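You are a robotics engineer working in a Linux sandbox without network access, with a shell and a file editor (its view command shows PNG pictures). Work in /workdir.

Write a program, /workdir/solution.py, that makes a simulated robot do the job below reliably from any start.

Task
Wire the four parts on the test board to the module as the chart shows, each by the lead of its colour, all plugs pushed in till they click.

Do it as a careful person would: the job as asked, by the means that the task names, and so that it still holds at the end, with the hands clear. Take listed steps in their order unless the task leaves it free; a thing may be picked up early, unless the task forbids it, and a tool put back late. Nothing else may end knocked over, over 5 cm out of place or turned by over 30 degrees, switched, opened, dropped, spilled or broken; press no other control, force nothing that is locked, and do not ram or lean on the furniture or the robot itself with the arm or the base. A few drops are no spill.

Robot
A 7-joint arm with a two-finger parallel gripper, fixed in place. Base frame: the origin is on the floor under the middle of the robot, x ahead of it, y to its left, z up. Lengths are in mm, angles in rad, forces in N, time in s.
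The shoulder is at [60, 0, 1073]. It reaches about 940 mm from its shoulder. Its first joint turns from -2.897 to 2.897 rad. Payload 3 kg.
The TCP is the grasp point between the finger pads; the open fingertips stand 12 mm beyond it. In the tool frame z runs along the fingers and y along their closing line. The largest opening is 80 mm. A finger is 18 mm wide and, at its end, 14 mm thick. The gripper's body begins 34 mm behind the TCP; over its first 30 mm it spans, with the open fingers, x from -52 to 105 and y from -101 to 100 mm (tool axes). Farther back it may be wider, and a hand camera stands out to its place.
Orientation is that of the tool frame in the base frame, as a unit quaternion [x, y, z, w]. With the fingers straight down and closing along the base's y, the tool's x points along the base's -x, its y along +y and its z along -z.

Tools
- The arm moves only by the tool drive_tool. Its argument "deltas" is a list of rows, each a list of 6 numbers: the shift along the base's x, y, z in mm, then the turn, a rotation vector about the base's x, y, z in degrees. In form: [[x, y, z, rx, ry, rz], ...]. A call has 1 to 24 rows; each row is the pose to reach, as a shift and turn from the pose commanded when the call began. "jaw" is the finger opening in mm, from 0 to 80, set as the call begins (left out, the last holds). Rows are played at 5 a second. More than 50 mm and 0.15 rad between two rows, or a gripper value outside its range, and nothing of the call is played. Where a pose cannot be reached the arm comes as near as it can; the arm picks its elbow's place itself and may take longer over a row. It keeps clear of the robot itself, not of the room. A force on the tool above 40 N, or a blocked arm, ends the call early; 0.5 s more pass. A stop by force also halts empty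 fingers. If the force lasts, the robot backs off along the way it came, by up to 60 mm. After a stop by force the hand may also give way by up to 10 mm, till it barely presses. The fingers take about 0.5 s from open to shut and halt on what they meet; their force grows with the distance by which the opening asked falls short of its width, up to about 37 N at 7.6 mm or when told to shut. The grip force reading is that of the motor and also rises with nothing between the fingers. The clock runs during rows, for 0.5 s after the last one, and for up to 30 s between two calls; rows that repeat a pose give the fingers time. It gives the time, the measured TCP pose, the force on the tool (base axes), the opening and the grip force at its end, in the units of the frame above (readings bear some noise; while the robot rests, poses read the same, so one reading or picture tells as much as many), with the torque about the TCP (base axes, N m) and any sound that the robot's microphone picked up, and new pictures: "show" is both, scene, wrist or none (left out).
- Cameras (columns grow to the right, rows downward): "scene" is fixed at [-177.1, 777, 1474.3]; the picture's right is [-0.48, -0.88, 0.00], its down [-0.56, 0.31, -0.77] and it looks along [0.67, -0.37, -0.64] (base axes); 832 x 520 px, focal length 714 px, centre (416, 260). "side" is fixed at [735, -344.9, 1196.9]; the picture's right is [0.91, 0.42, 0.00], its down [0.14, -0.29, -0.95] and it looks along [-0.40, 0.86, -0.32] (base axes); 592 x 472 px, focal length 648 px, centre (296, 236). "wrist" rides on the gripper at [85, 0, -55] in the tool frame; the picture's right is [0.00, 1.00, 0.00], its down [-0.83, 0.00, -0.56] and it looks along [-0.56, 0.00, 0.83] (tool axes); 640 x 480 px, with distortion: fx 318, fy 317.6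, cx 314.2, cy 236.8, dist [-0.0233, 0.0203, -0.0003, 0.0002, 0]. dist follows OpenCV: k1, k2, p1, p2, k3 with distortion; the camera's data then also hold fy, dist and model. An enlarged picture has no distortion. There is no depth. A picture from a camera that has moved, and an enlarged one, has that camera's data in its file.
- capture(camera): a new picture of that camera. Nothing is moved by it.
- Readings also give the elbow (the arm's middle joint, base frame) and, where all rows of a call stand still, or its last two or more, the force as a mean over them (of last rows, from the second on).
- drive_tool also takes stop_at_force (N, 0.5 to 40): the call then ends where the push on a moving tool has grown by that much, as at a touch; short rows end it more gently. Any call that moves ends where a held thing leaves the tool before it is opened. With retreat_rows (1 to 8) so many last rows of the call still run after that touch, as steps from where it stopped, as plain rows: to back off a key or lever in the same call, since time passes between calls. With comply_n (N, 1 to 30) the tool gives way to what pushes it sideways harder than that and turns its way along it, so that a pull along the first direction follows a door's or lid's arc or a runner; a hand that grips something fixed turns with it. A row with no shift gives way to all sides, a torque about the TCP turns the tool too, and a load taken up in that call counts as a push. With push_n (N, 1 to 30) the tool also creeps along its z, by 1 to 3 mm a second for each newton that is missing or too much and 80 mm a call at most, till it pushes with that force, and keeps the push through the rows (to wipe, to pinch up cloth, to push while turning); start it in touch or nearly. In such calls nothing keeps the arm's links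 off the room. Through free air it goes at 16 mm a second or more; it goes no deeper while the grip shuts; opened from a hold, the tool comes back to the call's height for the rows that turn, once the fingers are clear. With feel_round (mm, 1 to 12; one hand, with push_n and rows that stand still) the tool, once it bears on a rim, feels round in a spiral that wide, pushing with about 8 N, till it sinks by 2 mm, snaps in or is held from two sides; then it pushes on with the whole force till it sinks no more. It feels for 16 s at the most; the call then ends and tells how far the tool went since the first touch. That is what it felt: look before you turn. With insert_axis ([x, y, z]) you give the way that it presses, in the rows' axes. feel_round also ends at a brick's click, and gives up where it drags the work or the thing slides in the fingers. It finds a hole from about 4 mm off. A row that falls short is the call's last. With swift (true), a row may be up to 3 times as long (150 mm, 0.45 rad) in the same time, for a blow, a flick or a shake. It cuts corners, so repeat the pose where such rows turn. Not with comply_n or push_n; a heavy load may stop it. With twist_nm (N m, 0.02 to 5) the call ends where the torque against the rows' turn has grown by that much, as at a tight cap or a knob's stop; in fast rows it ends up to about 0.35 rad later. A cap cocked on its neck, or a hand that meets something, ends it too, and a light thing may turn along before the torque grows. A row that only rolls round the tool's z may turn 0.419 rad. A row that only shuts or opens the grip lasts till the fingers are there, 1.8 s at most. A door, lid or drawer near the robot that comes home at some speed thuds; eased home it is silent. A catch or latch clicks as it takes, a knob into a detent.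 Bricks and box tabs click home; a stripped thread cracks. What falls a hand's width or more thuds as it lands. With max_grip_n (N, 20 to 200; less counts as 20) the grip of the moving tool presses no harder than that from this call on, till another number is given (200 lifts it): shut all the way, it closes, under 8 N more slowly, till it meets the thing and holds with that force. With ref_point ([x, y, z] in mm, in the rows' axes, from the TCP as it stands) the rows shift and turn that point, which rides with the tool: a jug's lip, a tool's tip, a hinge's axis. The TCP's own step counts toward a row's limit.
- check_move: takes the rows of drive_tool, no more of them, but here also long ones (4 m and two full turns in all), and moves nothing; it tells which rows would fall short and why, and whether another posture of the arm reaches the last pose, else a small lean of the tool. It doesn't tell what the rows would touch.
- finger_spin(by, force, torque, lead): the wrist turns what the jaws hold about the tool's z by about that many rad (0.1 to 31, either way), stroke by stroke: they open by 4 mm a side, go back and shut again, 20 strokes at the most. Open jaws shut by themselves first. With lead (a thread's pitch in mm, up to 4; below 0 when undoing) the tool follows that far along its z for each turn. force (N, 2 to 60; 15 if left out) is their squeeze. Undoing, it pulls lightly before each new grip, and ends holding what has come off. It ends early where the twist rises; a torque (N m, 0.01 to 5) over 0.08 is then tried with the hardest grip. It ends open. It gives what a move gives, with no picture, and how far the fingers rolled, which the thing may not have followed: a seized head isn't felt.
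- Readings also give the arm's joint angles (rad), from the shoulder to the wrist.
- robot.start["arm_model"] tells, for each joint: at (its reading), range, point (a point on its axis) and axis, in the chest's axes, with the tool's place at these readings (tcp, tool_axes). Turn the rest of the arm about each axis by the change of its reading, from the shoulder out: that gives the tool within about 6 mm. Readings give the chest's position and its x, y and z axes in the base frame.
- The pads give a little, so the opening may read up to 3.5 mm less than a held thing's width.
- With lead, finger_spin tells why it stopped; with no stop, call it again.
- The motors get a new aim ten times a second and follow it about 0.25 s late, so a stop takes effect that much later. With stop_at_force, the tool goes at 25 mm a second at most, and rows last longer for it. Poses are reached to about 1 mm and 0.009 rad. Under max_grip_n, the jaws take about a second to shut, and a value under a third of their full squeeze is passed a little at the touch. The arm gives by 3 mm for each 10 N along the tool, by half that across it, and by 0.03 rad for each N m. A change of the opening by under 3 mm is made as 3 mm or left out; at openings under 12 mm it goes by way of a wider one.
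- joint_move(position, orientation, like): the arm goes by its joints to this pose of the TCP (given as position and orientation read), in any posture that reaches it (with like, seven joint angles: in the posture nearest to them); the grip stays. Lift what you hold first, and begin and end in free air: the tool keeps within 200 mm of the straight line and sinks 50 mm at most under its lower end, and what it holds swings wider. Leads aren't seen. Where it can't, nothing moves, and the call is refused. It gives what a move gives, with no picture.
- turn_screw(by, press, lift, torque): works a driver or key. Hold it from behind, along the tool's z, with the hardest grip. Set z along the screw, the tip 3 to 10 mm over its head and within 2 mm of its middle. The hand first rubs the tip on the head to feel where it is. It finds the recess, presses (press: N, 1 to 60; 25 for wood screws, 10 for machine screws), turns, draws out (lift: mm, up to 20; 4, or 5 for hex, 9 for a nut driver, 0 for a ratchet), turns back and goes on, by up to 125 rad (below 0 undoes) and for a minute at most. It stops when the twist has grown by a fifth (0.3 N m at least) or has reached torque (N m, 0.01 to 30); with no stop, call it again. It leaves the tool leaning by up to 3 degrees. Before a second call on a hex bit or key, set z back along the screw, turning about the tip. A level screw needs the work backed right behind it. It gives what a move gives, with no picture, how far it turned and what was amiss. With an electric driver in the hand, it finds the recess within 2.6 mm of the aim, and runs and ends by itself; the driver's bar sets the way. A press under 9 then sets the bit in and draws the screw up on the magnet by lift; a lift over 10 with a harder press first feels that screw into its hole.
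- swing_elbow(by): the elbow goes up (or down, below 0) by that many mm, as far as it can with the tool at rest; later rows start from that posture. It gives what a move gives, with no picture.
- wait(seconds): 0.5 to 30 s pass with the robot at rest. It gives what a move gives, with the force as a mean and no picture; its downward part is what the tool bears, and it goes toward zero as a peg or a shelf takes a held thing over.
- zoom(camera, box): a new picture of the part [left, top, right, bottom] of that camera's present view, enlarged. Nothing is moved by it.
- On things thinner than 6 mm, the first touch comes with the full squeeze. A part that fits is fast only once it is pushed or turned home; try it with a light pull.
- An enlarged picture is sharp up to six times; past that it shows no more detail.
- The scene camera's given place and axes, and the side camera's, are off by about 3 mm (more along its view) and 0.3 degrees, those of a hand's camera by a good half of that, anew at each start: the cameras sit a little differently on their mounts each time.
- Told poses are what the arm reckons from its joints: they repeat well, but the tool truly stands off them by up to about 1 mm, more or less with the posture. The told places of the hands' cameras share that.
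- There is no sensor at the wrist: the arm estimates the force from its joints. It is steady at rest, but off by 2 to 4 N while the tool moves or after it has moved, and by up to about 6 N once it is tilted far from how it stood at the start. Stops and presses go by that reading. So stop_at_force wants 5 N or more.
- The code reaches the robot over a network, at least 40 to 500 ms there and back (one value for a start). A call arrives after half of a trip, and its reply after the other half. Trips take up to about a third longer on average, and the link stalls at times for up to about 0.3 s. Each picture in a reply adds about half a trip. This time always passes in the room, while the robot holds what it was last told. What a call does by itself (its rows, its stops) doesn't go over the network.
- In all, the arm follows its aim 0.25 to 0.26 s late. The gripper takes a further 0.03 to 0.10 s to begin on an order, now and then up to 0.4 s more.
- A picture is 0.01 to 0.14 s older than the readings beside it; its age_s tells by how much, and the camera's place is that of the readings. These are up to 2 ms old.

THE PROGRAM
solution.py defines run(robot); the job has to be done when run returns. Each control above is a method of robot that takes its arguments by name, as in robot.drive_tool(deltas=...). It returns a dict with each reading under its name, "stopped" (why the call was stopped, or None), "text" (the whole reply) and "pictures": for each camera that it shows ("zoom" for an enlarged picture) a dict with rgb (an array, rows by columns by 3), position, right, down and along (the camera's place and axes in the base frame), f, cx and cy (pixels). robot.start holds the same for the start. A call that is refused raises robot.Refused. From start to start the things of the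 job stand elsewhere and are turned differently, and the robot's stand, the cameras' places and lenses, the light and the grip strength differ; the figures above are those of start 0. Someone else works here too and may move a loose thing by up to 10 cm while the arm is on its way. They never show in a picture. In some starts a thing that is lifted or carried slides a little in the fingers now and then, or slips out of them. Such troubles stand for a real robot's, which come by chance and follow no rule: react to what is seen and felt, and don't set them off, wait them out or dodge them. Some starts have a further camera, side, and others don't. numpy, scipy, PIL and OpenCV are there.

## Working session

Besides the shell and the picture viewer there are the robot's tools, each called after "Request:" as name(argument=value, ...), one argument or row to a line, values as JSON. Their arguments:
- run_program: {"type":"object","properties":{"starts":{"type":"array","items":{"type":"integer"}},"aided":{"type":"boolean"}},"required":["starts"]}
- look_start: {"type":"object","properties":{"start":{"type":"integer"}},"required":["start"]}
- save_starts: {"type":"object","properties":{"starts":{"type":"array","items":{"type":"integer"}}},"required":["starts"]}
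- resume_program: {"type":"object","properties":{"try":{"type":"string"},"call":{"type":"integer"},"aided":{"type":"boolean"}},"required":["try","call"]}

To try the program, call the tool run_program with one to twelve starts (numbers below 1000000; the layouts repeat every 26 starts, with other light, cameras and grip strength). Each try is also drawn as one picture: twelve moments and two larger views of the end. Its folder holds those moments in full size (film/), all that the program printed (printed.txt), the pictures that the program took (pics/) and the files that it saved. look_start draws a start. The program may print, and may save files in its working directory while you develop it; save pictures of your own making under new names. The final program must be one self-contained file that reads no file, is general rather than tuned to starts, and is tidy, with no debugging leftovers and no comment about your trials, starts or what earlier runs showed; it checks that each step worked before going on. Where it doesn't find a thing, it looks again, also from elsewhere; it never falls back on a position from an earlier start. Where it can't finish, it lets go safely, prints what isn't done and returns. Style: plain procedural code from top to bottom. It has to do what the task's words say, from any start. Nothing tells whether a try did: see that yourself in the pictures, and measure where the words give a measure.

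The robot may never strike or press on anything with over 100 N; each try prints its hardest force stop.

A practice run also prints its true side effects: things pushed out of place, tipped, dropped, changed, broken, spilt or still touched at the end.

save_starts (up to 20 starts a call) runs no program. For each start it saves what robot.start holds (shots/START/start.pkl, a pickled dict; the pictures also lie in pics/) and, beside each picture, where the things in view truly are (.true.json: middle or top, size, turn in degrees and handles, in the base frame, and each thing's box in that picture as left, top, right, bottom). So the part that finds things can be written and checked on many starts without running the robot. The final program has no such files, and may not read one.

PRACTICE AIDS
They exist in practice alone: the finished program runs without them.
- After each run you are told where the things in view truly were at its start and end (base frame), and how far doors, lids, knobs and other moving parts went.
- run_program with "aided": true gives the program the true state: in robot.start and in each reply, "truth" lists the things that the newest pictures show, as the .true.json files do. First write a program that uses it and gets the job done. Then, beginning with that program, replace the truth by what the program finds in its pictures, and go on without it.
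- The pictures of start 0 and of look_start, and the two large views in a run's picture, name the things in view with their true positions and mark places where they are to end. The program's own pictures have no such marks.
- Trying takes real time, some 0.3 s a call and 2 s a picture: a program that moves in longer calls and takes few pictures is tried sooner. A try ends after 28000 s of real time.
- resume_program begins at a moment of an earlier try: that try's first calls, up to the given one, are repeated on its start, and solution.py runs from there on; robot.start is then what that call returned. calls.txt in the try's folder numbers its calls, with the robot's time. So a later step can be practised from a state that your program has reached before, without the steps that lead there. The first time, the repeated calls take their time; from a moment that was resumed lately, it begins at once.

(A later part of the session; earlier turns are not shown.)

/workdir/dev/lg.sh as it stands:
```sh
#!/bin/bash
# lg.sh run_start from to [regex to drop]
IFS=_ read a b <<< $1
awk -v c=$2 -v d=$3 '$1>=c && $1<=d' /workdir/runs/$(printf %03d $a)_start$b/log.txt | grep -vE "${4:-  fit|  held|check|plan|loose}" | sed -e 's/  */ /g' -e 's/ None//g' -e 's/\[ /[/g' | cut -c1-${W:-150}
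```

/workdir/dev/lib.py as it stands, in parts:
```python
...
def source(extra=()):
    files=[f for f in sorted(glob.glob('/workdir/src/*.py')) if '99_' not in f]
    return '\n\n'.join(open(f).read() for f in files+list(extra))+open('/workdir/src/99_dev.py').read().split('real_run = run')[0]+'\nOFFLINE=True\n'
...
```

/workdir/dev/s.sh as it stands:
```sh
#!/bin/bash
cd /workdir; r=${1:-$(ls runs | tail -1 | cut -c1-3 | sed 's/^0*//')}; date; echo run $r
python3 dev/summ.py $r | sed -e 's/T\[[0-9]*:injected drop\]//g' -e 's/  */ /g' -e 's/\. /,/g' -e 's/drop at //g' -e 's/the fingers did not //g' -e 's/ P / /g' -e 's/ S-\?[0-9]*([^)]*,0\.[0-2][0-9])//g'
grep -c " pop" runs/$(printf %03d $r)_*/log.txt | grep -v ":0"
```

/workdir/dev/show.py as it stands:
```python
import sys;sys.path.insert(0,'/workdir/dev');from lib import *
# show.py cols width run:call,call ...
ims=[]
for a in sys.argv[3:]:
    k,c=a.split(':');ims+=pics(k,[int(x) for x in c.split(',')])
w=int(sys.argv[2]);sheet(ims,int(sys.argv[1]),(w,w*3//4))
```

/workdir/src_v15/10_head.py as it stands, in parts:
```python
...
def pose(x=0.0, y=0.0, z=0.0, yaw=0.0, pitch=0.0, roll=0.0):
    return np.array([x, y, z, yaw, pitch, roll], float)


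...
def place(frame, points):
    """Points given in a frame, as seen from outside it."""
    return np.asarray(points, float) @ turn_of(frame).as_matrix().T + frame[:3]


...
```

```bash
/workdir/dev/s.sh
```

```text
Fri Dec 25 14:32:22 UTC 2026
run 39
60: | 20 g | 41 g [-51,-20,67,0.] | 55 g(-51,1,11,110,7,-36) | 75 r | 95 r | 116 y | 140 y | 161 b [-104,-53,74,31.] | 176 b c133 back 19.00 | 197 b [-160,53,75,55.] | 211 b [-76,135,75,16.] | 225 b(-60,134,12,48,18,-12) c277
61: | 20 g [ -54,-255,75,0.] | 34 g(-81,-318,10,-19,0,-39) | 54 g [-73,-16,75,24.] T[68:the green plug is not where it was se] | 83 g(-64,0,11,54,22,0) T[91:the plug is not seen in the fingers] LAY | 102 g(-69,-103,13,-11,34,0) [-45,-21,50,0.] | 118 g(-41,-18,21,33,12,1) | 138 r [-44,255,53,0.] | 152 r(-21,230,23,22,0,-48) T[158:the plug was lost or held back on the] | 165 r | 185 r(-151,72,7,-95,0,-88) ROLL | 206 y | 226 y | 246 b | 267 b
62: | 20 r [-55,256,75,-0.] | 35 r(-41,251,19,23,-13,-6) | 55 r | 75 g | 96 g [-85,-17,75,29.] | 110 g(-90,-5,9,116,5,89) ROLL | 132 y [-48,63,58,-0.] | 152 y(-64,51,10,-74,14,-1) c38 back 49.00 | 174 y | 196 b | 217 b [-44,155,50,-0.] | 233 b(-41,162,22,36,12,0) S21(-3.3,3.4,0.84) S21(-3.3,3.4,0.84) S21(0.6,3.3,0.31) S21(-3.2,3.8,0.86) | 273 r(-16,19,43,3,0,1) back 15.00
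63: | 20 g [ -74,-160,75,59.] | 35 g NUDGE | 46 g [-76,-42,75,36.] | 60 g | 80 g | 100 r | 121 r c253 T[127:get down to the p] | 135 r | 156 y [-103,56,75,-38.] | 171 y | 192 y | 212 b | 233 b
64: | 20 g | 40 g | 60 r | 80 r(-151,75,8,-96,0,-88) ROLL [-46,21,59,-0.] | 95 r(-22,38,19,-47,0,0) | 115 b | 135 b | 156 y | 176 y
65: | 20 r | 40 r | 60 g | 80 g | 101 b [-48,-62,58,0.] | 115 b(-39,-77,19,63,-6,-13) | 135 b [-167,-62,75,94.] | 150 b [-123,37,75,64.] | 164 b [-60,147,75,4.] | 178 b(-56,140,10,52,13,-6) | 198 y | 218 y
66: | 20 r | 41 r | 62 g back 28.00 T[68:the plug was lost or held back on the] | 75 g [ -43,-254,53,0.] | 90 g(-21,-243,17,-29,0,0) | 110 g | 130 y [-80,77,75,-19.] | 145 y | 167 y | 190 b | 211 b
67: | 20 r [-44,255,53,-0.] | 35 r(-9,192,19,-21,0,0) | 56 r | 76 g [ -65,-216,75,14.] | 90 g(-53,-202,9,-61,0,65) NUDGE | 101 g(-54,-173,13,-50,-7,56) T[107:close on the plug] | 115 g(-54,-168,8,-54,0,88) T[121:get down to the p] | 128 g T[133:the plug was lost or held back on the] | 140 g [-93,-19,74,39.] | 154 g | 175 g(-56,-167,11,-55,0,47) T[181:the plug was lost or held back on the] | 188 g(-70,-156,10,-67,0,58) NUDGE | 199 y [-55,63,75,-0.] | 213 y c60 | 233 y | 254 b | 275 b | 296 g(-91,-194,10,-82,0,62) ROLL a LAY | 314 g(-91,-205,10,-69,0,48)
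68: | 20 g | 41 g | 61 r [-48,254,60,-0.] | 75 r(-25,158,20,-20,0,11) | 97 r | 117 b [-55,-63,75,0.] | 131 b(-63,-44,11,65,22,2) c130 back 32.50 | 154 b [-91,120,75,21.] | 169 b(-73,118,10,46,9,-18) | 189 y | 209 y S-63(-0.2,2.9,0.49) S-63(-0.2,3.7,0.52) S-21(-2.9,-1.8,0.84) S-21(-2.8,-2.4,0.84) S-21(-2.8,-1.3,0.77) S-21(-2.8,-1.5,0.77) S-21(-2.9,-2.7,0.50) | 249 g(-16,-20,43,-1,1,0) back 15.00 S-63(-0.3,1.7,0.53) S-63(-0.3,1.7,0.53)
69: | 20 g [ -56,-245,75,4.] | 36 g(-54,-235,13,-58,-7,36) | 57 g(-143,-27,8,89,0,-89) ROLL | 78 r [-44,255,50,-0.] | 92 r | 112 r [-115,74,74,-55.] | 126 r | 146 b | 166 b | 187 y | 208 y [-218,46,75,-100.] | 223 y S-255(0.3,-2.9,0.85)
runs/039_start62/log.txt:1
runs/039_start68/log.txt:1
```

```bash
cd /workdir && grep -n " pop" runs/039_start6[28]/log.txt | cut -c1-170; W=130 dev/lg.sh 39_62 64 70; W=130 dev/lg.sh 39_62 152 162; W=130 dev/lg.sh 39_62 273 284;  W=130 dev/lg.sh 39_68 131 141; python3 dev/show.py 3 420 39_62:148,152,273 39_68:127,131,249
```

```text
runs/039_start62/log.txt:432:278 401.0    play 2 {} -> [-35.4  19.1  51.5   3.4  -9.9  -4. ] F [-0.6  1.7  0.5] gap 15.20 None pop 
runs/039_start68/log.txt:624:255 357.0    play 2 {} -> [-35.7 -17.3  56.6  -1.6  -8.3 -10.9] F [ 0.4 -0.6  1.9] gap 15.00 None pop 
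 64 92.3 play 7 {} -> [-24.5 21.5 50. 0.2 -9.1 -0.8] F [-6.8 -0.3 1.5] gap 15.10 
 64 92.3 pushed: short 6.67 push 7.14 off [0.2 -0.1 0.1 0.1 -0. ] clicked False
 65 93.8 play 4 {} -> [-22.1 21.4 50.1 0.3 -8.9 -0.7] F [-12.7 0.9 3. ] gap 15.10 
 65 93.8 pushed: short 4.26 push 13.01 off [0.1 -0. 0.2 0.3 0. ] clicked False
 66 95.2 play 4 {} -> [-17.6 21.5 50.1 0.3 -8.9 -0.7] F [-11.6 0.6 2.8] gap 15.10 snap 
 66 95.2 pushed: short -0.26 push 11.95 off [0.2 -0. 0.2 0.3 0. ] clicked True
 67 96.2 play 2 {} -> [-17.6 21.5 50.1 0.3 -8.9 -0.7] F [-1.3 0.9 0.1] gap 15.10 
 68 97.4 play 3 {'jaw': 25.0} -> [-17.6 21.5 50.2 0.3 -8.9 -0.7] F [-0.6 0.8 0.4] gap 25.10 
 69 98.8 play 4 {} -> [-24.2 21.7 89.5 0.3 -8.9 -0.7] F [-0.6 1. 0. ] gap 25.10 
 70 101.0 play 8 {'jaw': 80.0} -> [-120.5 0.1 300.8 -0.1 19.9 0. ] F [0. 0.1 -0.7] gap 80.00 
152 224.0 plug yellow [-64.5 51.8 10.3 -74.9 14.5 -1.8] for 63.00
153 224.0 grip [-68.3 53. 20.4 -74.6 4.5 19.2] 22.13 [3. 0. -10.5 0. 10. 0. ] 1 crowd 38
154 228.9 play 4 {'jaw': 22.13} -> [-76.7 48.7 46.8 -74.5 4.6 19.5] F [-0.9 2.3 0.6] gap 22.00 
155 231.3 play 9 {'stop_at_force': 9} -> [-67.9 52.8 20.8 -74.5 4.5 19.4] F [-1.1 1.1 0.5] gap 22.00 
156 232.7 play 3 {'jaw': 0.0} -> [-67.9 52.8 20.7 -74.5 4.5 19.4] F [-0.9 1.1 0.8] gap 15.10 
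156 232.7 EV back 49.00
157 233.9 play 3 {} -> [-81. 100.2 23.4 -74.5 4.5 19.4] F [-1.3 1.6 -1.2] gap 15.10 
158 235.7 play 6 {} -> [-89.7 95.7 74.6 -74.7 0.2 -0.1] F [0.3 0.3 -0.9] gap 15.10 
159 239.1 play 14 {} -> [-43.8 63.1 51.9 -0.3 -10.1 0.1] F [-1.1 2.2 -1.7] gap 15.10 
160 239.1 aim [2.9 -0.2 -9.5 0.2 3.2 -1.3] socket
161 240.3 play 2 {} -> [-29.4 63.2 50.9 -0.4 -3.4 1.1] F [-2.2 0.8 -0.9] gap 15.10 
162 242.3 play 7 {} -> [-23.3 63.2 51.7 -0.3 -2.8 1.2] F [-8.1 0.4 2. ] gap 15.10 
162 242.3 pushed: short 6.79 push 5.94 off [0.2 0.4 -0. 0.4 -0.2] clicked False
273 394.1 plug red [-16.4 19.8 43. 3.4 -0.1 1.1] for 21.00
274 394.1 grip [-20.8 20.1 50.8 3.3 -10.1 -3.9] 21.65 [3. 0. -8.5 0. 10. 0. ] 1 crowd 0
275 396.6 play 3 {'jaw': 21.65} -> [-25.9 21.8 77.7 3.4 -10. -3.9] F [0.2 0.8 0.5] gap 21.60 
276 398.8 play 8 {'stop_at_force': 9} -> [-20.7 19.8 51.1 3.4 -9.9 -4. ] F [0.6 2.3 0.2] gap 21.60 
277 400.0 play 3 {'jaw': 0.0} -> [-20.8 19.9 51.1 3.4 -9.9 -3.8] F [0.4 2.3 0.2] gap 15.30 
277 400.0 EV back 15.00
278 401.0 play 2 {} -> [-35.4 19.1 51.5 3.4 -9.9 -4. ] F [-0.6 1.7 0.5] gap 15.20 pop 
279 402.6 play 5 {} -> [-40.9 21.3 95.9 3.3 0. -0.1] F [-0.1 0.5 -1.8] gap 15.20 
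280 404.2 play 5 {} -> [-43.7 20.6 49.9 0.1 -10. 0.1] F [-0.8 -0.5 0.3] gap 15.20 
281 404.2 aim [3.1 0.1 -9.8 0.4 9.6 2.8] socket [0. 0. -0.2]
282 407.5 play 2 {} -> [-30.8 21.7 51. 0.2 -9.6 -2.6] F [-1.7 0.9 -0.3] gap 15.20 
283 409.5 play 7 {} -> [-23.9 21.4 51.2 0.1 -9.4 -2.7] F [-8.6 0.7 2.6] gap 15.20 
283 409.5 pushed: short 6.18 push 6.93 off [0. 0.2 0. 0.2 0.1] clicked False
284 410.9 play 4 {} -> [-22.3 21.4 51.3 0.1 -9.3 -2.8] F [-13.5 0.8 3.6] gap 15.20 
284 410.9 pushed: short 4.62 push 11.81 off [0. 0.3 0. 0.3 0. ] clicked False
131 188.5 plug blue [-63.8 -44.4 11.8 65.1 22.4 2. ] for -63.00
134 188.5 grip [-66.9 -45.6 20.6 64.4 2.4 -16.2] 22.04 [2.8 0. -9. 0. 20. 0. ] 1 crowd 130
135 194.3 play 4 {'jaw': 22.04} -> [-73.4 -41.1 47.8 64.5 2.3 -16.3] F [-0.1 -2.3 1. ] gap 21.60 
136 196.7 play 9 {'stop_at_force': 9} -> [-66.5 -45.6 20.6 64.6 2.4 -16.2] F [-2.3 -0.7 1.1] gap 21.60 
137 198.1 play 3 {'jaw': 0.0} -> [-66.5 -45.6 20.6 64. 2.4 -16.2] F [-0.6 0.1 0.7] gap 15.20 
137 198.1 EV back 32.50
138 199.2 play 3 {} -> [-80.6 -75. 22.4 64. 2.4 -16.2] F [-0.6 -0.6 -0.3] gap 15.20 
139 201.0 play 6 {} -> [-88.1 -70.5 75.5 64.5 -0.1 -0.1] F [0.6 -1.1 -0.8] gap 15.20 
140 204.0 play 12 {} -> [-44.8 -63.4 49.7 0.2 -19.9 0.1] F [0.1 -1.3 1.1] gap 15.20 
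141 204.0 aim [4.9 -0.2 -8.8 -0.3 12. -1. ] socket
```

View /workdir/view/m.png

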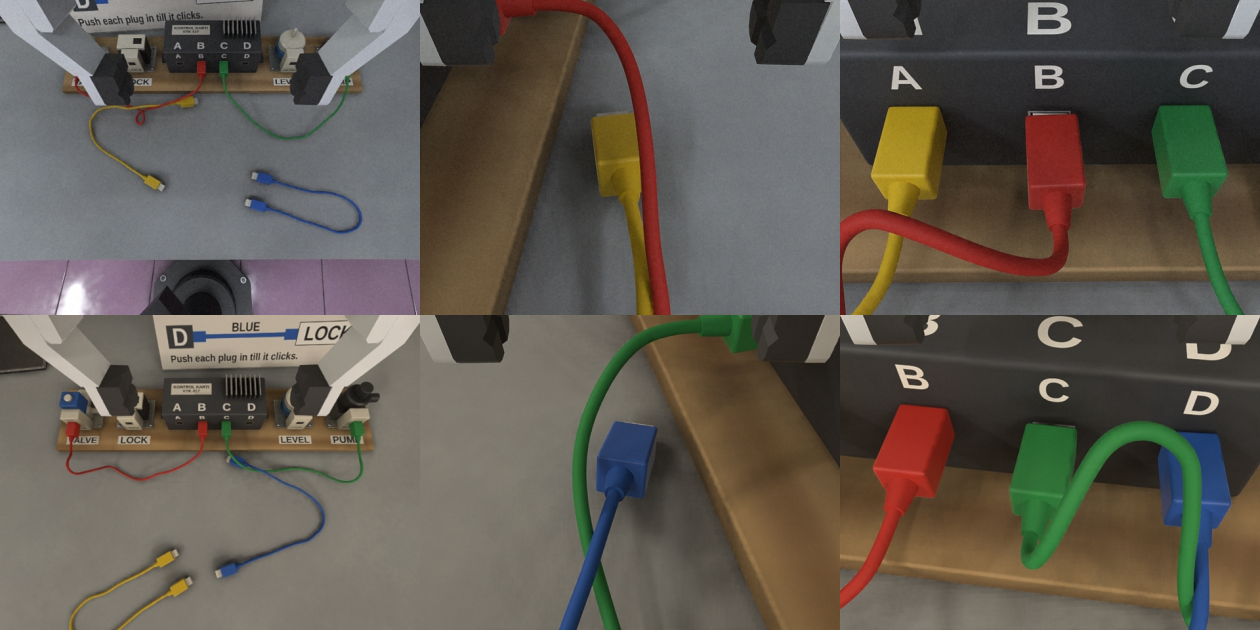

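```bash
cd /workdir && cat > dev/t18.py <<'E'
import sys,glob;sys.path.insert(0,'/workdir/dev');from lib import *
exec(source(),globals())
A=[]
for d in sorted(sum([glob.glob('/workdir/runs/%03d_*'%r) for r in map(int,sys.argv[1:])],[])):
    P={}
    for m in re.finditer(r'socket (-?[\d.]+) \[(.*?)\] ([\d.]+)',open(d+'/log.txt').read()):
        if float(m[3])>.5:
            p=np.array(m[2].split(),float)+pose(-13);P[m[1]]=(place(p,[13,0,0])[0],p[3],float(m[3]))
    if len(P)==8:
        v=np.array(list(P.values()));A+=[(d[14:],k,*p,np.median(v[:,0])) for k,p in P.items()]
x=np.array([a[2] for a in A]);med=np.array([a[5] for a in A])
print(len(A),'abs',np.percentile(x,[0,1,5,50,95,100]),'median',np.percentile(med,[0,5,50,95,100]),'rel',np.percentile(x-med,[0,1,5,50,95,100]))
for a in A:
    if a[2]-a[5]<-.6 or a[2]<-.7: print(a[0],a[1],np.round(a[2:],2))
E
python3 dev/t18.py 11 21 33 34 38 39
```

```text
496 abs [-1.6 -0.5 -0.1  0.3  0.7  1.2] median [-0.1  0.   0.3  0.4  1.1] rel [-2.  -0.7 -0.4  0.   0.4  0.7]
021_start16 63.00 [-0.4  1.   0.8  0.2]
033_start32 21.00 [-0.4 -1.1  0.7  0.2]
034_start40 21.00 [-0.6 -1.2  0.7  0.1]
034_start46 -155.00 [-0.5 -2.   0.8  0.2]
038_start52 255.00 [-0.6  1.5  0.8  0.3]
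038_start56 63.00 [-1.6 -4.6  0.6  0.4]
038_start59 255.00 [-1.1  6.2  0.8  0.1]
039_start67 21.00 [-0.7 -0.6  0.7  0.5]
```

```bash
cd /workdir && W=170 dev/lg.sh 39_66 62 76;  W=170 dev/lg.sh 39_61 83 96 "  fit|check|plan|loose|held"; python3 dev/show.py 3 420 39_66:62,71,75 39_61:64,68,83,91
```

```text
 62 91.8 plug green [-81.2 30.8 6.4 78.7 -0.3 0.4] for -255.00
 63 91.8 grip [-85.2 26.2 18.8 78.6 -10.3 -13.5] 21.92 [3. 0. -13.5 0. 10. 0. ] 1 crowd 0
 64 96.2 play 4 {'jaw': 21.92} -> [-92.8 23.6 46.4 78.8 -10.3 -13.7] F [-1.1 0.3 -0.8] gap 21.60 
 65 98.6 play 9 {'stop_at_force': 9} -> [-84.5 26.3 18.9 78.8 -10.3 -13.6] F [-1.4 0.3 1.4] gap 21.60 
 66 100.0 play 3 {'jaw': 0.0} -> [-84.9 26.2 19.9 78.8 -10.2 -13.7] F [-1.2 -0.2 3.1] gap 15.10 
 66 100.0 EV back 28.00
 67 101.1 play 3 {} -> [-90.8 -1.2 20.2 78.7 -10.3 -13.6] F [-1. 2.4 0.7] gap 15.10 
 68 102.4 play 6 {} -> [-98.6 -5.5 60. 78.3 -5.7 -7.4] F [-1.3 0.6 -0.9] gap 0.00 stopped in row 4: the held thing left the tool; the commanded pose is 
 68 102.4 TROUBLE the plug was lost or held back on the way
 69 103.7 play 4 {} -> [-98.7 -5.8 104.5 78.4 -5.7 -7.4] F [-0.4 0.8 -1.5] gap 0.00 
 70 106.9 play 13 {'jaw': 80.0} -> [-120.1 -0.3 300.3 0. 19.8 0.3] F [-1.6 -0.5 0.4] gap 80.10 
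 72 110.6 play 13 {'jaw': 60.0} -> [-22.1 52.3 107. 82.3 0. -0.3] F [-0.3 -0.4 0.7] gap 60.10 
 74 112.1 play 4 {'jaw': 60.0} -> [-84.7 3. 77.2 82.2 0. -0.3] F [-1.6 0.6 -1. ] gap 60.10 
 75 112.1 plug green [-84.5 5.4 6.8 79.9 0.6 -0.5] for -255.00
 83 138.7 plug green [-64.4 0.6 11.3 54.3 22.9 0.5] for -21.00
 85 138.7 grip [-67.7 0.1 20.1 54.2 2.9 -17.6] 22.04 [2.8 0. -9. 0. 20. 0. ] 1 crowd 0
 86 141.9 play 4 {'jaw': 22.04} -> [-73.9 6.3 47.1 53.8 3.2 -17.5] F [-0.4 0.5 -0.2] gap 21.90 
 87 144.4 play 9 {'stop_at_force': 9} -> [-68.1 -0.3 20.6 54.4 2.9 -17.7] F [-0.2 3.3 -0.8] gap 21.90 
 88 146.0 play 3 {'jaw': 0.0} -> [-68.1 -0.3 20.6 54.4 2.9 -17.7] F [-0. 3.3 -0.8] gap 15.30 
 89 148.0 play 6 {} -> [-73.9 7. 75.4 54.3 0.1 0.1] F [-1.8 0.8 -0.9] gap 15.30 
 90 151.0 play 11 {} -> [-44.5 -21.3 49.1 0.1 -20.3 -0.1] F [-0.2 1.6 -1.6] gap 15.30 
 91 151.0 TROUBLE the plug is not seen in the fingers
 91 151.0 lay down at [-80. -101.3 20. -19.9 0. 0. ]
 92 156.0 play 9 {} -> [-80.1 -100.7 34.9 -20.1 0.1 0.4] F [0.8 -0.6 0.5] gap 15.30 
 93 157.7 play 5 {'stop_at_force': 9} -> [-79.4 -101. 19.9 -20.1 0.1 0.2] F [0.8 -0.6 -2.7] gap 15.30 
 94 159.1 play 3 {'jaw': 25.0} -> [-79.5 -100.8 19.8 -20.1 -0.2 0.1] F [1.2 0.4 -2.2] gap 25.30 
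 95 160.5 play 3 {} -> [-79.9 -100.3 59.5 -20.1 -0.2 0.1] F [0.4 -0.1 -2.9] gap 25.30 
 96 162.0 play 4 {} -> [-80.2 -100.9 104.8 -20.1 -0.2 0.1] F [0.6 -0.3 -0.2] gap 25.30 
```

View /workdir/view/m.png

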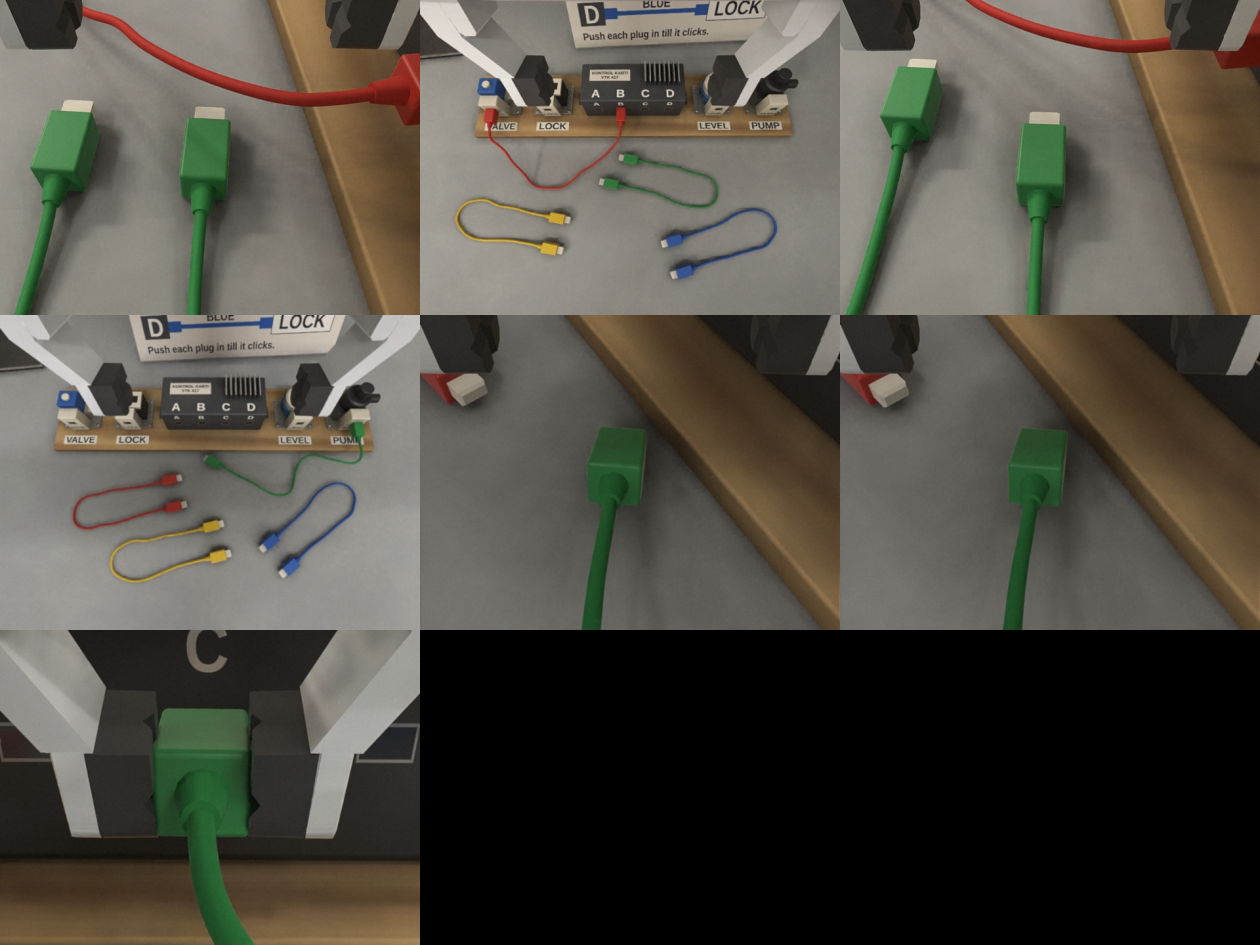

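```bash
cd /workdir && wc -l src/* && cat src/10_head* src/20_motion*
```

```text
  191 src/10_head.py
  179 src/20_motion.py
  174 src/30_board.py
   79 src/40_chart.py
  270 src/50_plugs.py
  264 src/60_grip.py
   76 src/70_insert.py
  131 src/80_main.py
   29 src/99_dev.py
 1393 total
"""Wire the four parts on the test board to the module, as the chart shows.

The program locates the board and its sockets and reads the chart. Then, plug by
plug, it looks, grips, measures how the plug sits in the fingers, and pushes it
home till it clicks. At the end it inspects every socket.

Poses are [x, y, z, yaw, pitch, roll] in mm and degrees. Once the board is found
they are given in its frame: x into the sockets, y to the left along them, z up
from the table top. The x of the hand and of a plug is the way the nose points.
"""
import itertools
from collections import Counter
from types import SimpleNamespace

import cv2
import numpy as np
from scipy.optimize import least_squares
from scipy.spatial.transform import Rotation

HUES = {"red": (0, 15), "green": (132, 38), "blue": (222, 24), "yellow": (52, 11.5)}  # middle, spread
COLOURS = tuple(HUES)

# The board: sockets of the module (A to D) and of the parts, along y.
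PORT_Y = (63.0, 21.0, -21.0, -63.0)
PART_Y = (255.0, 155.0, -155.0, -255.0)
SOCKET_Z = 42.0
SOCKET_HALF = (6.12, 3.49)
BOARD_FRONT, BOARD_HALF, BOARD_TOP = -42.0, 300.0, 15.0
MODULE_TOP = 69.0
BENCH_HEIGHT = 740.0  # where the search for the board begins

# A plug, from the middle of its body.
BODY_HALF = np.array([13.0, 8.0, 7.0])
NOSE_TIP = 22.0

# The hand.
FLIP = Rotation.from_quat([0, 1, 0, 0])  # from the hand's axes to the tool's
WRIST_MIDDLE = 45.0  # the middle of the yaws that the wrist reaches
PAD_CORNER = (-9.0, 9.45, -9.4)  # the rear, outer, lower corner of a black pad; y from its face
FINGER_TIP = 12.2  # beyond the TCP
TRAVEL_HEIGHT, CARRY_HEIGHT = 105.0, 75.0

state = SimpleNamespace()


class Trouble(Exception):
    """A step did not work."""


# ---------------------------------------------------------------- geometry

def pose(x=0.0, y=0.0, z=0.0, yaw=0.0, pitch=0.0, roll=0.0):
    return np.array([x, y, z, yaw, pitch, roll], float)


def turn_of(p):
    return Rotation.from_euler("ZYX", p[3:], degrees=True)


def wrap(angle, middle=0.0):
    return (angle - middle + 180.0) % 360.0 - 180.0 + middle


def pose_from(position, turn, near_yaw):
    angles = turn.as_euler("ZYX", degrees=True)
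    return pose(*position, wrap(angles[0], near_yaw), *angles[1:])


def place(frame, points):
    """Points given in a frame, as seen from outside it."""
    return np.asarray(points, float) @ turn_of(frame).as_matrix().T + frame[:3]


def unplace(frame, points):
    return (np.asarray(points, float) - frame[:3]) @ turn_of(frame).as_matrix()


def compose(frame, p):
    return pose_from(place(frame, p[:3]), turn_of(frame) * turn_of(p), frame[3] + p[3])


def relative(frame, p):
    return pose_from(unplace(frame, p[:3]), turn_of(frame).inv() * turn_of(p), p[3] - frame[3])


def grid(*axes):
    return np.stack(np.meshgrid(*axes, indexing="ij"), -1).reshape(-1, len(axes)).astype(float)


def place_level(frames, points):
    """Points placed in each of many level frames [x, y, z, yaw]."""
    yaw = np.radians(frames[:, 3:4])
    x, y, z = points.T
    return frames[:, None, :3] + np.stack([np.cos(yaw) * x - np.sin(yaw) * y,
                                           np.sin(yaw) * x + np.cos(yaw) * y,
                                           z + 0 * yaw], -1)


def unit(v):
    return v / np.linalg.norm(v, axis=-1, keepdims=True)


# ---------------------------------------------------------------- cameras

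def make_view(picture, gains=(1.0, 1.0, 1.0)):
    u, _, vt = np.linalg.svd(np.array([picture[k] for k in ("right", "down", "along")], float))
    return SimpleNamespace(
        image=np.asarray(picture["rgb"], np.float32) * np.float32(gains),
        axes=u @ vt, eye=np.array(picture["position"], float),
        focal=np.array([picture["f"], picture.get("fy", picture["f"])], float),
        centre=np.array([picture["cx"], picture["cy"]], float) - 0.5,
        dist=np.array(picture.get("dist", np.zeros(5)), float), maps={})


def eye_of(view):
    return unplace(state.frame, view.eye)


def pixels_of(view, points):
    q = (points - view.eye) @ view.axes.T
    xy = q[..., :2] / np.maximum(q[..., 2:], 1.0)
    r2 = np.minimum((xy ** 2).sum(-1, keepdims=True), 2.5)
    return view.centre + view.focal * xy * (1 + view.dist[0] * r2 + view.dist[1] * r2 ** 2)


def project(view, points):
    """The pixels of points that are given in the board's frame."""
    return pixels_of(view, place(state.frame, points))


def in_picture(view, pixels, margin=2):
    size = np.array(view.image.shape[1::-1])
    return ((pixels >= margin) & (pixels < size - margin)).all(-1)


def sample(image, pixels, outside=0.0):
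    """The image's values at an array of pixels."""
    flat = np.asarray(pixels, np.float32).reshape(-1, 2)
    padded = np.pad(flat, ((0, -len(flat) % 256), (0, 0))).reshape(-1, 256, 2)
    values = cv2.remap(image, padded, None, cv2.INTER_LINEAR, borderValue=(outside,) * 3)
    return values.reshape(-1, *image.shape[2:])[:len(flat)].reshape(*pixels.shape[:-1], *image.shape[2:])


def plane_points(xs, ys, zs):
    """A grid of points in which one of the three is a single number, laid out as an image."""
    axes = [np.atleast_1d(a) for a in (xs, ys, zs)]
    return grid(*axes).reshape(*(len(a) for a in axes if len(a) > 1), 3)


def brightness(view):
    if "bright" not in view.maps:
        view.maps["bright"] = view.image.mean(2)
    return view.maps["bright"]


def colour_strength(image, colour):
    """How much of a lead's colour each pixel holds, in grey levels."""
    r, g, b = np.moveaxis(image, -1, 0)
    return {"red": r - (g + b) / 2, "green": g - (r + b) / 2,
            "blue": b - (r + g) / 2, "yellow": (r + g) / 2 - b}[colour]


def colour_map(view, colour):
    """From 0 to 1: whether a pixel shows a lead of this colour."""
    if colour not in view.maps:
        hsv = cv2.cvtColor(cv2.GaussianBlur(view.image, (0, 0), 0.7) + 3, cv2.COLOR_RGB2HSV)
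        for name, (hue, spread) in HUES.items():
            in_hue = 0.5 + (spread - np.abs(wrap(hsv[..., 0] - hue))) / 5
            in_saturation = 0.5 + (hsv[..., 1] - 0.33) / 0.14
            view.maps[name] = np.clip(np.minimum(in_hue, in_saturation), 0, 1)
    return view.maps[colour]


def any_lead(view, but=None):
    if ("any", but) not in view.maps:
        view.maps["any", but] = np.max([colour_map(view, c) for c in COLOURS if c != but], 0)
    return view.maps["any", but]


def disc(size):
    return cv2.getStructuringElement(cv2.MORPH_ELLIPSE, (size, size))


def peak_at(profile):
    """Where a profile is highest, between its samples."""
    i = int(np.clip(np.argmax(profile), 1, len(profile) - 2))
    a, b, c = profile[i - 1:i + 2]
    return i + (np.clip((a - c) / (2 * (a - 2 * b + c)), -1, 1) if a + c < 2 * b else 0.0)



# ---------------------------------------------------------------- moving and looking

def in_board(p):
    """A pose of the hand, from the base's frame into the board's."""
    p = relative(state.frame, p)
    p[3] = wrap(p[3], WRIST_MIDDLE)
    return p


def hand_in_base():
    return pose_from(state.reply["position"], Rotation.from_quat(state.reply["orientation"]) * FLIP.inv(), 0.0)


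def hand():
    """The pose of the hand as last read."""
    return in_board(hand_in_base())


def force():
    """The force on the hand, in the board's axes."""
    return turn_of(state.frame).inv().apply(state.reply["wrist_force"])


def gap():
    return state.reply["finger_gap"]


def rows_through(path):
    """Poses as rows of drive_tool, which count from the pose last commanded."""
    rows = []
    for p in (compose(state.frame, p) for p in path):
        turn = (turn_of(p) * turn_of(state.aim).inv()).as_rotvec(degrees=True)
        rows.append([float(v) for v in (*(p[:3] - state.aim[:3]), *turn)])
    return rows


def fell_short():
    return any(key.startswith("out of reach") for key in state.reply)


def play(path, **options):
    """One call of drive_tool; False if it was ended early."""
    state.reply = state.robot.drive_tool(deltas=rows_through(path), **options)
    heard = str(state.reply.get("heard"))
    state.clicked |= "snap" in heard or "click" in heard
    state.popped |= "pop" in heard
    miss = hand() - path[-1]
    free = np.linalg.norm(force()) < 5
    ended = state.reply["stopped"] or fell_short()
    if ended or np.abs(miss).max() > (2.5 if free else 12):
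        state.aim = hand_in_base()
    else:
        state.aim = compose(state.frame, path[-1] + 0.25 * miss * free)
    note("   play", len(path), options, "->", hand(), "F", force(), "gap", gap(), str(state.reply["stopped"])[:70], state.reply.get("heard"), "SHORT" * fell_short())
    return not ended


def drive(*targets, step=40.0, **options):
    """Move the hand through these poses; False if it was stopped."""
    path = [in_board(state.aim)]
    for target in targets:
        change = target - path[-1]
        count = int(max(np.linalg.norm(change[:3]) / step, np.linalg.norm(change[3:]) / 7.5)) + 1
        path += list(np.linspace(path[-1], target, count + 1)[1:])
    path = path[1:] + path[-1:]
    for last_try in (False, True):
        if all(play(path[i:i + 21], **options) for i in range(0, len(path), 21)):
            return True
        if last_try or not fell_short():
            return False
        state.reply = state.robot.swing_elbow(by=200)
        state.aim = hand_in_base()
        note("ELBOW", state.reply["joint angles"], state.reply["elbow"])
        path = path[np.argmin(np.linalg.norm((path - hand()) * [1, 1, 1, 5, 5, 5], axis=1)):]


def move(*targets, **options):
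    """Move the hand through free air. At the edge of its reach it may end a little short."""
    if not drive(*targets, **options):
        if not fell_short():
            raise Trouble("the hand met something on its way")
        if np.linalg.norm((hand() - targets[-1])[:3]) > 20:
            raise Trouble("the hand does not reach that far")


def feel_to(target):
    """Go to a pose, or only till something is touched. Gives the way that is left, in mm."""
    rest = force()
    if not drive(target, step=4, stop_at_force=9):
        # The force reading is rough in motion: go on in small steps and judge each at rest.
        for _ in range(20):
            way = target - hand()
            if np.linalg.norm(way[:3]) < 2 or np.linalg.norm(force() - rest) > 5:
                break
            drive(in_board(state.aim) + way * 2 / np.linalg.norm(way[:3]))
        drive(hand())
    return np.linalg.norm((target - hand())[:3])


def set_jaw(opening):
    play([in_board(state.aim)] * 3, jaw=float(opening))


def lifted(p, z):
    return pose(*p[:2], max(p[2], z), *p[3:])


def travel(target, **options):
    """Go to a pose over everything that stands on the board."""
    here = hand()
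    way = [lifted(here, TRAVEL_HEIGHT)] if here[2] < TRAVEL_HEIGHT - 10 else []
    way += [lifted(target, TRAVEL_HEIGHT)] if target[2] < TRAVEL_HEIGHT - 10 else []
    move(*way, target, **options)


def return_to(spot):
    """Go to a spot high over the table, in the posture that the arm first had there."""
    travel(spot, jaw=80.0)
    joints = np.array(state.reply["joint angles"])
    posture = state.postures.setdefault(tuple(spot), joints)
    if np.abs(joints - posture).max() > 0.4:
        state.reply = state.robot.joint_move(position=state.reply["position"], orientation=state.reply["orientation"],
                                             like=posture.tolist())
        state.aim = hand_in_base()
        note("POSTURE", joints, "->", state.reply["joint angles"], hand())


def reachable(*targets):
    way = np.linspace(hand(), targets[0], 4)[1:-1]
    reply = state.robot.check_move(deltas=rows_through([*way, *targets]))
    note("   check", {k: v for k, v in reply.items() if k not in ("text", "pictures", "truth")})
    return not reply.get("would fall short")


def mount_camera(picture):
    """Note how the hand camera is said to sit on the hand."""
    state.lens, here = make_view(picture), hand_in_base()
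    state.lens.eye, state.lens.axes = unplace(here, state.lens.eye), turn_of(here).inv().apply(state.lens.axes)


def hand_view(picture):
    """A view of the hand camera, with the pose that the hand had in it."""
    view = make_view(picture, state.gains)
    turn = Rotation.from_matrix(view.axes.T @ state.lens.axes)
    view.hand = pose_from(view.eye - turn.apply(state.lens.eye), turn, 0.0)
    view.eye += turn.apply(state.camera_shift)
    return view


def look(point=None, width=320):
    """A picture from the hand camera: the whole, or enlarged to so many pixels round a point."""
    if point is None:
        return hand_view(state.robot.capture(camera="wrist")["pictures"]["wrist"])
    size = np.array(state.lens.image.shape[1::-1])
    half = size * width / size[0] / 2
    middle = np.clip(pixels_of(state.lens, unplace(hand(), point)), half, size - half)
    box = [int(v) for v in (*(middle - half), *(middle + half))]
    return hand_view(state.robot.zoom(camera="wrist", box=box)["pictures"]["zoom"])


def calibrate_camera(views, opening):
    """Find from the open finger pads by how much the hand camera sits off its told place."""
    span = np.arange(-5, 5, 0.05)
    back, tip, half = PAD_CORNER[0], PAD_CORNER[2], opening / 2 + PAD_CORNER[1]

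    def edge(patches, sign):
        profile = sum(np.log(sample(brightness(v), pixels_of(state.lens, points)) + 10).mean(1)
                      for v in views for points in patches)
        return span[0] + 0.05 * peak_at(sign * np.convolve(np.gradient(profile), np.hanning(19), "same"))

    left, right = (edge([plane_points(back, side * (half + span), np.linspace(-5, 3, 16))], 1) for side in (1, -1))
    low = edge([plane_points(back, side * (half - np.linspace(4, 7, 12)), tip + span).swapaxes(0, 1)
                for side in (1, -1)], -1)
    seen = np.array([back, (left - right) / 2, tip + low])
    scale = 1 + (left + right) / 2 / half
    state.camera_shift = [back, 0, tip] - state.lens.eye - (seen - state.lens.eye) / scale
    note("camera shift", state.camera_shift, left, right, low)
```

```bash
cd /workdir && cat src/70_insert* src/80_main* src/99_dev* dev/build.py
```

```text
# ---------------------------------------------------------------- plugging in

NOSE_LENGTH = NOSE_TIP - BODY_HALF[0]
STANDOFF = NOSE_LENGTH + 17
GIVE = 0.27  # mm by which the arm gives for each newton of the push
HARDEST_PUSH = 31.0


def sight(job, held):
    """From one picture of plug and socket: how the plug is held, and the pose it has when home."""
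    view = look(place(hand(), place(held, [3, 0, 0])), 230)
    held = plug_in_hand(view, job.colour, held)
    if held is None:
        raise Trouble("the plug is not seen in the fingers")
    home = seated_pose(job.y)
    seen = see_sockets(view, [job.y], 3)
    note("aim", held, "socket", None if seen is None else seen[0] - [0, job.y, SOCKET_Z])
    if seen is not None and np.abs(seen[0][1:] - home[1:3]).max() < 2.5:
        home[1:3] += 0.7 * (seen[0][1:] - home[1:3])
    return held, home


def push_home(end, held):
    """Push the held plug along x, step by step, till it clicks. At the pose end the hand has it home."""
    state.clicked = False
    rest = force()[0]
    target = end + pose(x=max(hand()[0] - end[0], -NOSE_LENGTH) + 4.5)
    for _ in range(8):
        stopped = not drive(target, step=1.5)
        push, short = rest - force()[0], end[0] - hand()[0]
        note("pushed: short", short, "push", push, "off", (hand() - end)[1:], "clicked", state.clicked)
        on_rim = push > 12 and short > NOSE_LENGTH - 1.8
        if state.clicked or stopped or on_rim or push > HARDEST_PUSH - 3 or short < -2 or not holding(held):
            break
        target[0] += min(4.0, (HARDEST_PUSH - push) * GIVE)
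    drive(hand())
    return state.clicked


def plug_in(job, held):
    """Carry the held plug to its socket and push it in. False if it had to be laid down for a new grip."""
    before = hand_for(seated_pose(job.y, STANDOFF), held)
    carry(held, lifted(before, CARRY_HEIGHT) - pose(x=12), before)
    for dy, dz in ((0, 0), (0, 0), (0, 0.7), (0, -0.7), (0.9, 0), (-0.9, 0)):
        held, home = sight(job, held)
        if not can_insert(held, job.y):
            break
        end = hand_for(home + pose(y=dy, z=dz), held)
        carry(held, end - pose(x=NOSE_LENGTH + 3.5))
        if push_home(end, held):
            let_go()
            return True
        drive(hand() - pose(x=12), step=4)
        carry(held, hand_for(seated_pose(job.y, STANDOFF), held))
    lay_down(job, held)
    return False


def sits_in(plug, y):
    """Whether a plug in this pose is fully in the socket at y; its cord may pull it askew."""
    off = place(plug, [BODY_HALF[0], 0, 0]) - [0, y, SOCKET_Z]
    return bool((np.abs(off) < [2, 5, 4]).all()) and np.abs(plug[3:5]).max() < 15


def is_home(colour, y):
    """Look whether a plug of this colour sits fully in the socket at y."""
    for x, across in ((-5, 0), (10, 25), (10, -25)):
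        travel(pose(x, y + across, TRAVEL_HEIGHT), jaw=80.0)
        view = look(seated_pose(y)[:3], 200)
        for yaw in (0, 8, -8):
            start = compose(pose(0, y, SOCKET_Z, yaw), pose(-BODY_HALF[0]))
            plug, share = fit_plug([view], colour, start, start, np.array([4, 1, 0.3, 3, 1, 2.0]))
            note("socket", y, plug - seated_pose(y), share)
            if share > 0.5 and sits_in(plug, y):
                return True
    return False
# ---------------------------------------------------------------- the job

MOST_ROUNDS = 50
PATIENCE = 8  # setbacks with one lead before another gets its turn


def jobs_in_view(view, colour, ends):
    """For each loose plug of a lead: its rough pose, its socket and the plug at the other end."""
    sockets = sorted(y for y in ends if y not in state.seated)
    plugs = loose_plugs(view, colour)[:len(sockets)] if sockets else []
    mates = [seated_pose(y) for y in ends if y in state.seated] or [None]
    if len(plugs) == 2:
        # The plug on the left goes to the socket on the left, so that the cord stays uncrossed.
        left = sum(turn_of(p).apply([0, 1, 0]) for p in plugs) + [0, 0.5, 0]
        plugs.sort(key=lambda p: p[:3] @ left)
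        mates = plugs[::-1]
    elif plugs:
        sockets.sort(key=lambda y: abs(y - plugs[0][1]))
    return [SimpleNamespace(colour=colour, plug=plug, y=y, mate=mate, overview=view)
            for plug, y, mate in zip(plugs, sockets, mates)]


def choose_job(wiring):
    """Look over the table for the next plug: that of the lead in hand, else the nearest to the board.

    In this order no finished lead comes to lie across one that has yet to be lifted.
    """
    def turn(colour):
        return sum(state.setbacks[y] for y in wiring[colour]) // PATIENCE, colour != state.lead

    def doubts(job):
        return (job.mate is None) + sum(np.linalg.norm(job.plug[:2] - p[:2]) < 15 for p in state.not_found)

    def rank(job):
        return doubts(job) // 2, turn(job.colour), doubts(job), 100 * (state.setbacks[job.y] // 2) - job.plug[0]

    due = min(turn(colour) for colour, ends in wiring.items() if not state.seated.issuperset(ends))
    jobs = []
    for spot in LOOKOUTS:
        return_to(spot)
        view = look()
        jobs += [job for colour, ends in wiring.items() for job in jobs_in_view(view, colour, ends)]
        best = min(jobs, key=rank, default=None)
        if best is None:
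            continue
        best.neighbours = [job.plug for job in jobs if job.overview is best.overview and job is not best]
        if not doubts(best) and turn(best.colour) == due:
            break
    return best


def connect(job):
    """Take one plug and put it into its socket. False if it was only moved to where it can be taken better."""
    state.lead = job.colour
    job.plug, views = inspect_plug(job.colour, job.plug, side=(-1) ** state.setbacks[job.y])
    note("plug", job.colour, job.plug, "for", job.y)
    if sits_in(job.plug, job.y):
        return True
    cords = cords_round(job, views)
    grip = plan_grip(job.plug, cords, job.y)
    if grip is None or state.misses[job.y] >= (1 if grip.crowd > 50 else 3):
        state.misses[job.y] = 0
        nudge(job, cords)
        return False
    note("grip", grip.path[-1], grip.opening, grip.held, len(grip.path), "crowd", int(grip.crowd))
    state.misses[job.y] += 1
    take(grip)
    state.misses[job.y] = 0
    sticks_in_socket = job.plug[0] > -NOSE_TIP - 2 and job.plug[2] > SOCKET_Z - 8
    lift(job.plug, grip, NOSE_LENGTH + 6 if sticks_in_socket else overhang(job, views))
    if can_insert(grip.held, job.y):
        return plug_in(job, grip.held)
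    lay_down(job, grip.held)
    return False


def free_the_hand(job):
    """After a setback: put down whatever is still held, and lift the hand."""
    if job is not None and 2 < gap() < 19 and state.reply["grasp_force"] > 8:
        lay_down(job, pose(3, 0, -12))
    drive(lifted(hand(), TRAVEL_HEIGHT), step=20)


def wire(wiring):
    """Put in plug after plug, till all are seen to be home."""
    colours = {y: colour for colour, ends in wiring.items() for y in ends}
    for _ in range(MOST_ROUNDS):
        job = None
        try:
            if state.popped:
                state.popped = False
                state.seated = {y for y in sorted(state.seated) if is_home(colours[y], y)}
            job = choose_job(wiring) if len(state.seated) < len(colours) else None
            if job is None:
                state.seated = {y for y in sorted(colours) if is_home(colours[y], y)}
                if len(state.seated) == len(colours):
                    return
            elif connect(job):
                state.seated.add(job.y)
            else:
                state.setbacks[job.y] += 1
        except (Trouble, state.robot.Refused) as trouble:
            note("TROUBLE", trouble)
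            print("Trying again:", trouble)
            if job is not None:
                state.setbacks[job.y] += 1
            free_the_hand(job)
    missing = sorted({colours[y] for y in colours if y not in state.seated})
    raise Trouble(f"these leads are not plugged in at both ends: {', '.join(missing) or 'not checked'}")


def init_state(robot):
    state.robot, state.reply, state.frame = robot, robot.start, pose()
    state.clicked = state.popped = False
    state.aim, state.gains, state.camera_shift = hand_in_base(), np.ones(3), np.zeros(3)
    state.seated, state.lead, state.postures = set(), None, {}
    state.setbacks, state.misses = Counter(), Counter()
    state.tried, state.not_found, state.laid = [], [], []


def run(robot):
    init_state(robot)
    mount_camera(robot.start["pictures"]["wrist"])
    try:
        find_board()
        wire(read_chart())
        print("Done: all plugs are in their sockets.")
    except (Trouble, robot.Refused) as trouble:
        print("Not done:", trouble)
    if state.postures:
        drive(lifted(hand(), TRAVEL_HEIGHT), LOOKOUTS[0], jaw=80.0)


# ---- dev only
import pickle, time
np.set_printoptions(precision=1, suppress=True, linewidth=220)
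LOG = []
def note(*a):
    t = state.reply.get("time_s", 0) if hasattr(state, "reply") else 0
    LOG.append("%3d %5.1f " % (len(REC), t) + " ".join("%.2f" % x if isinstance(x, (float, np.floating)) else str(x) for x in a))
    if OFFLINE: print(LOG[-1])
OFFLINE = False
REC = []
class Spy:
    def __init__(s, robot):
        s.robot = robot; s.start = robot.start; s.Refused = robot.Refused
    def __getattr__(s, name):
        def call(**k):
            r = getattr(s.robot, name)(**k)
            q = dict(r); q["pictures"] = {c: {**p, "rgb": cv2.imencode(".png", np.asarray(p["rgb"]))[1]} for c, p in (r.get("pictures") or {}).items()}
            REC.append((name, k, q))
            return r
        return call
real_run = run
def run(robot):
    try:
        real_run(Spy(robot))
    finally:
        open("log.txt", "w").write("\n".join(LOG) + "\n")
        pickle.dump((robot.start, REC), open("rec.pkl", "wb"))
import glob,sys,re
final='final' in sys.argv
extra=[a for a in sys.argv[1:] if a.endswith('.py')]
files=[f for f in sorted(glob.glob('/workdir/src/*.py')) if '99_' not in f]
s='\n\n\n'.join(open(f).read().strip('\n') for f in files+extra)+'\n'
if final: s=''.join(l for l in s.splitlines(True) if not l.lstrip().startswith('note('))
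else: s+=open('/workdir/src/99_dev.py').read()
compile(s,'solution','exec')
open('/workdir/solution.py','w').write(s);print(len(s.splitlines()),'lines')
```

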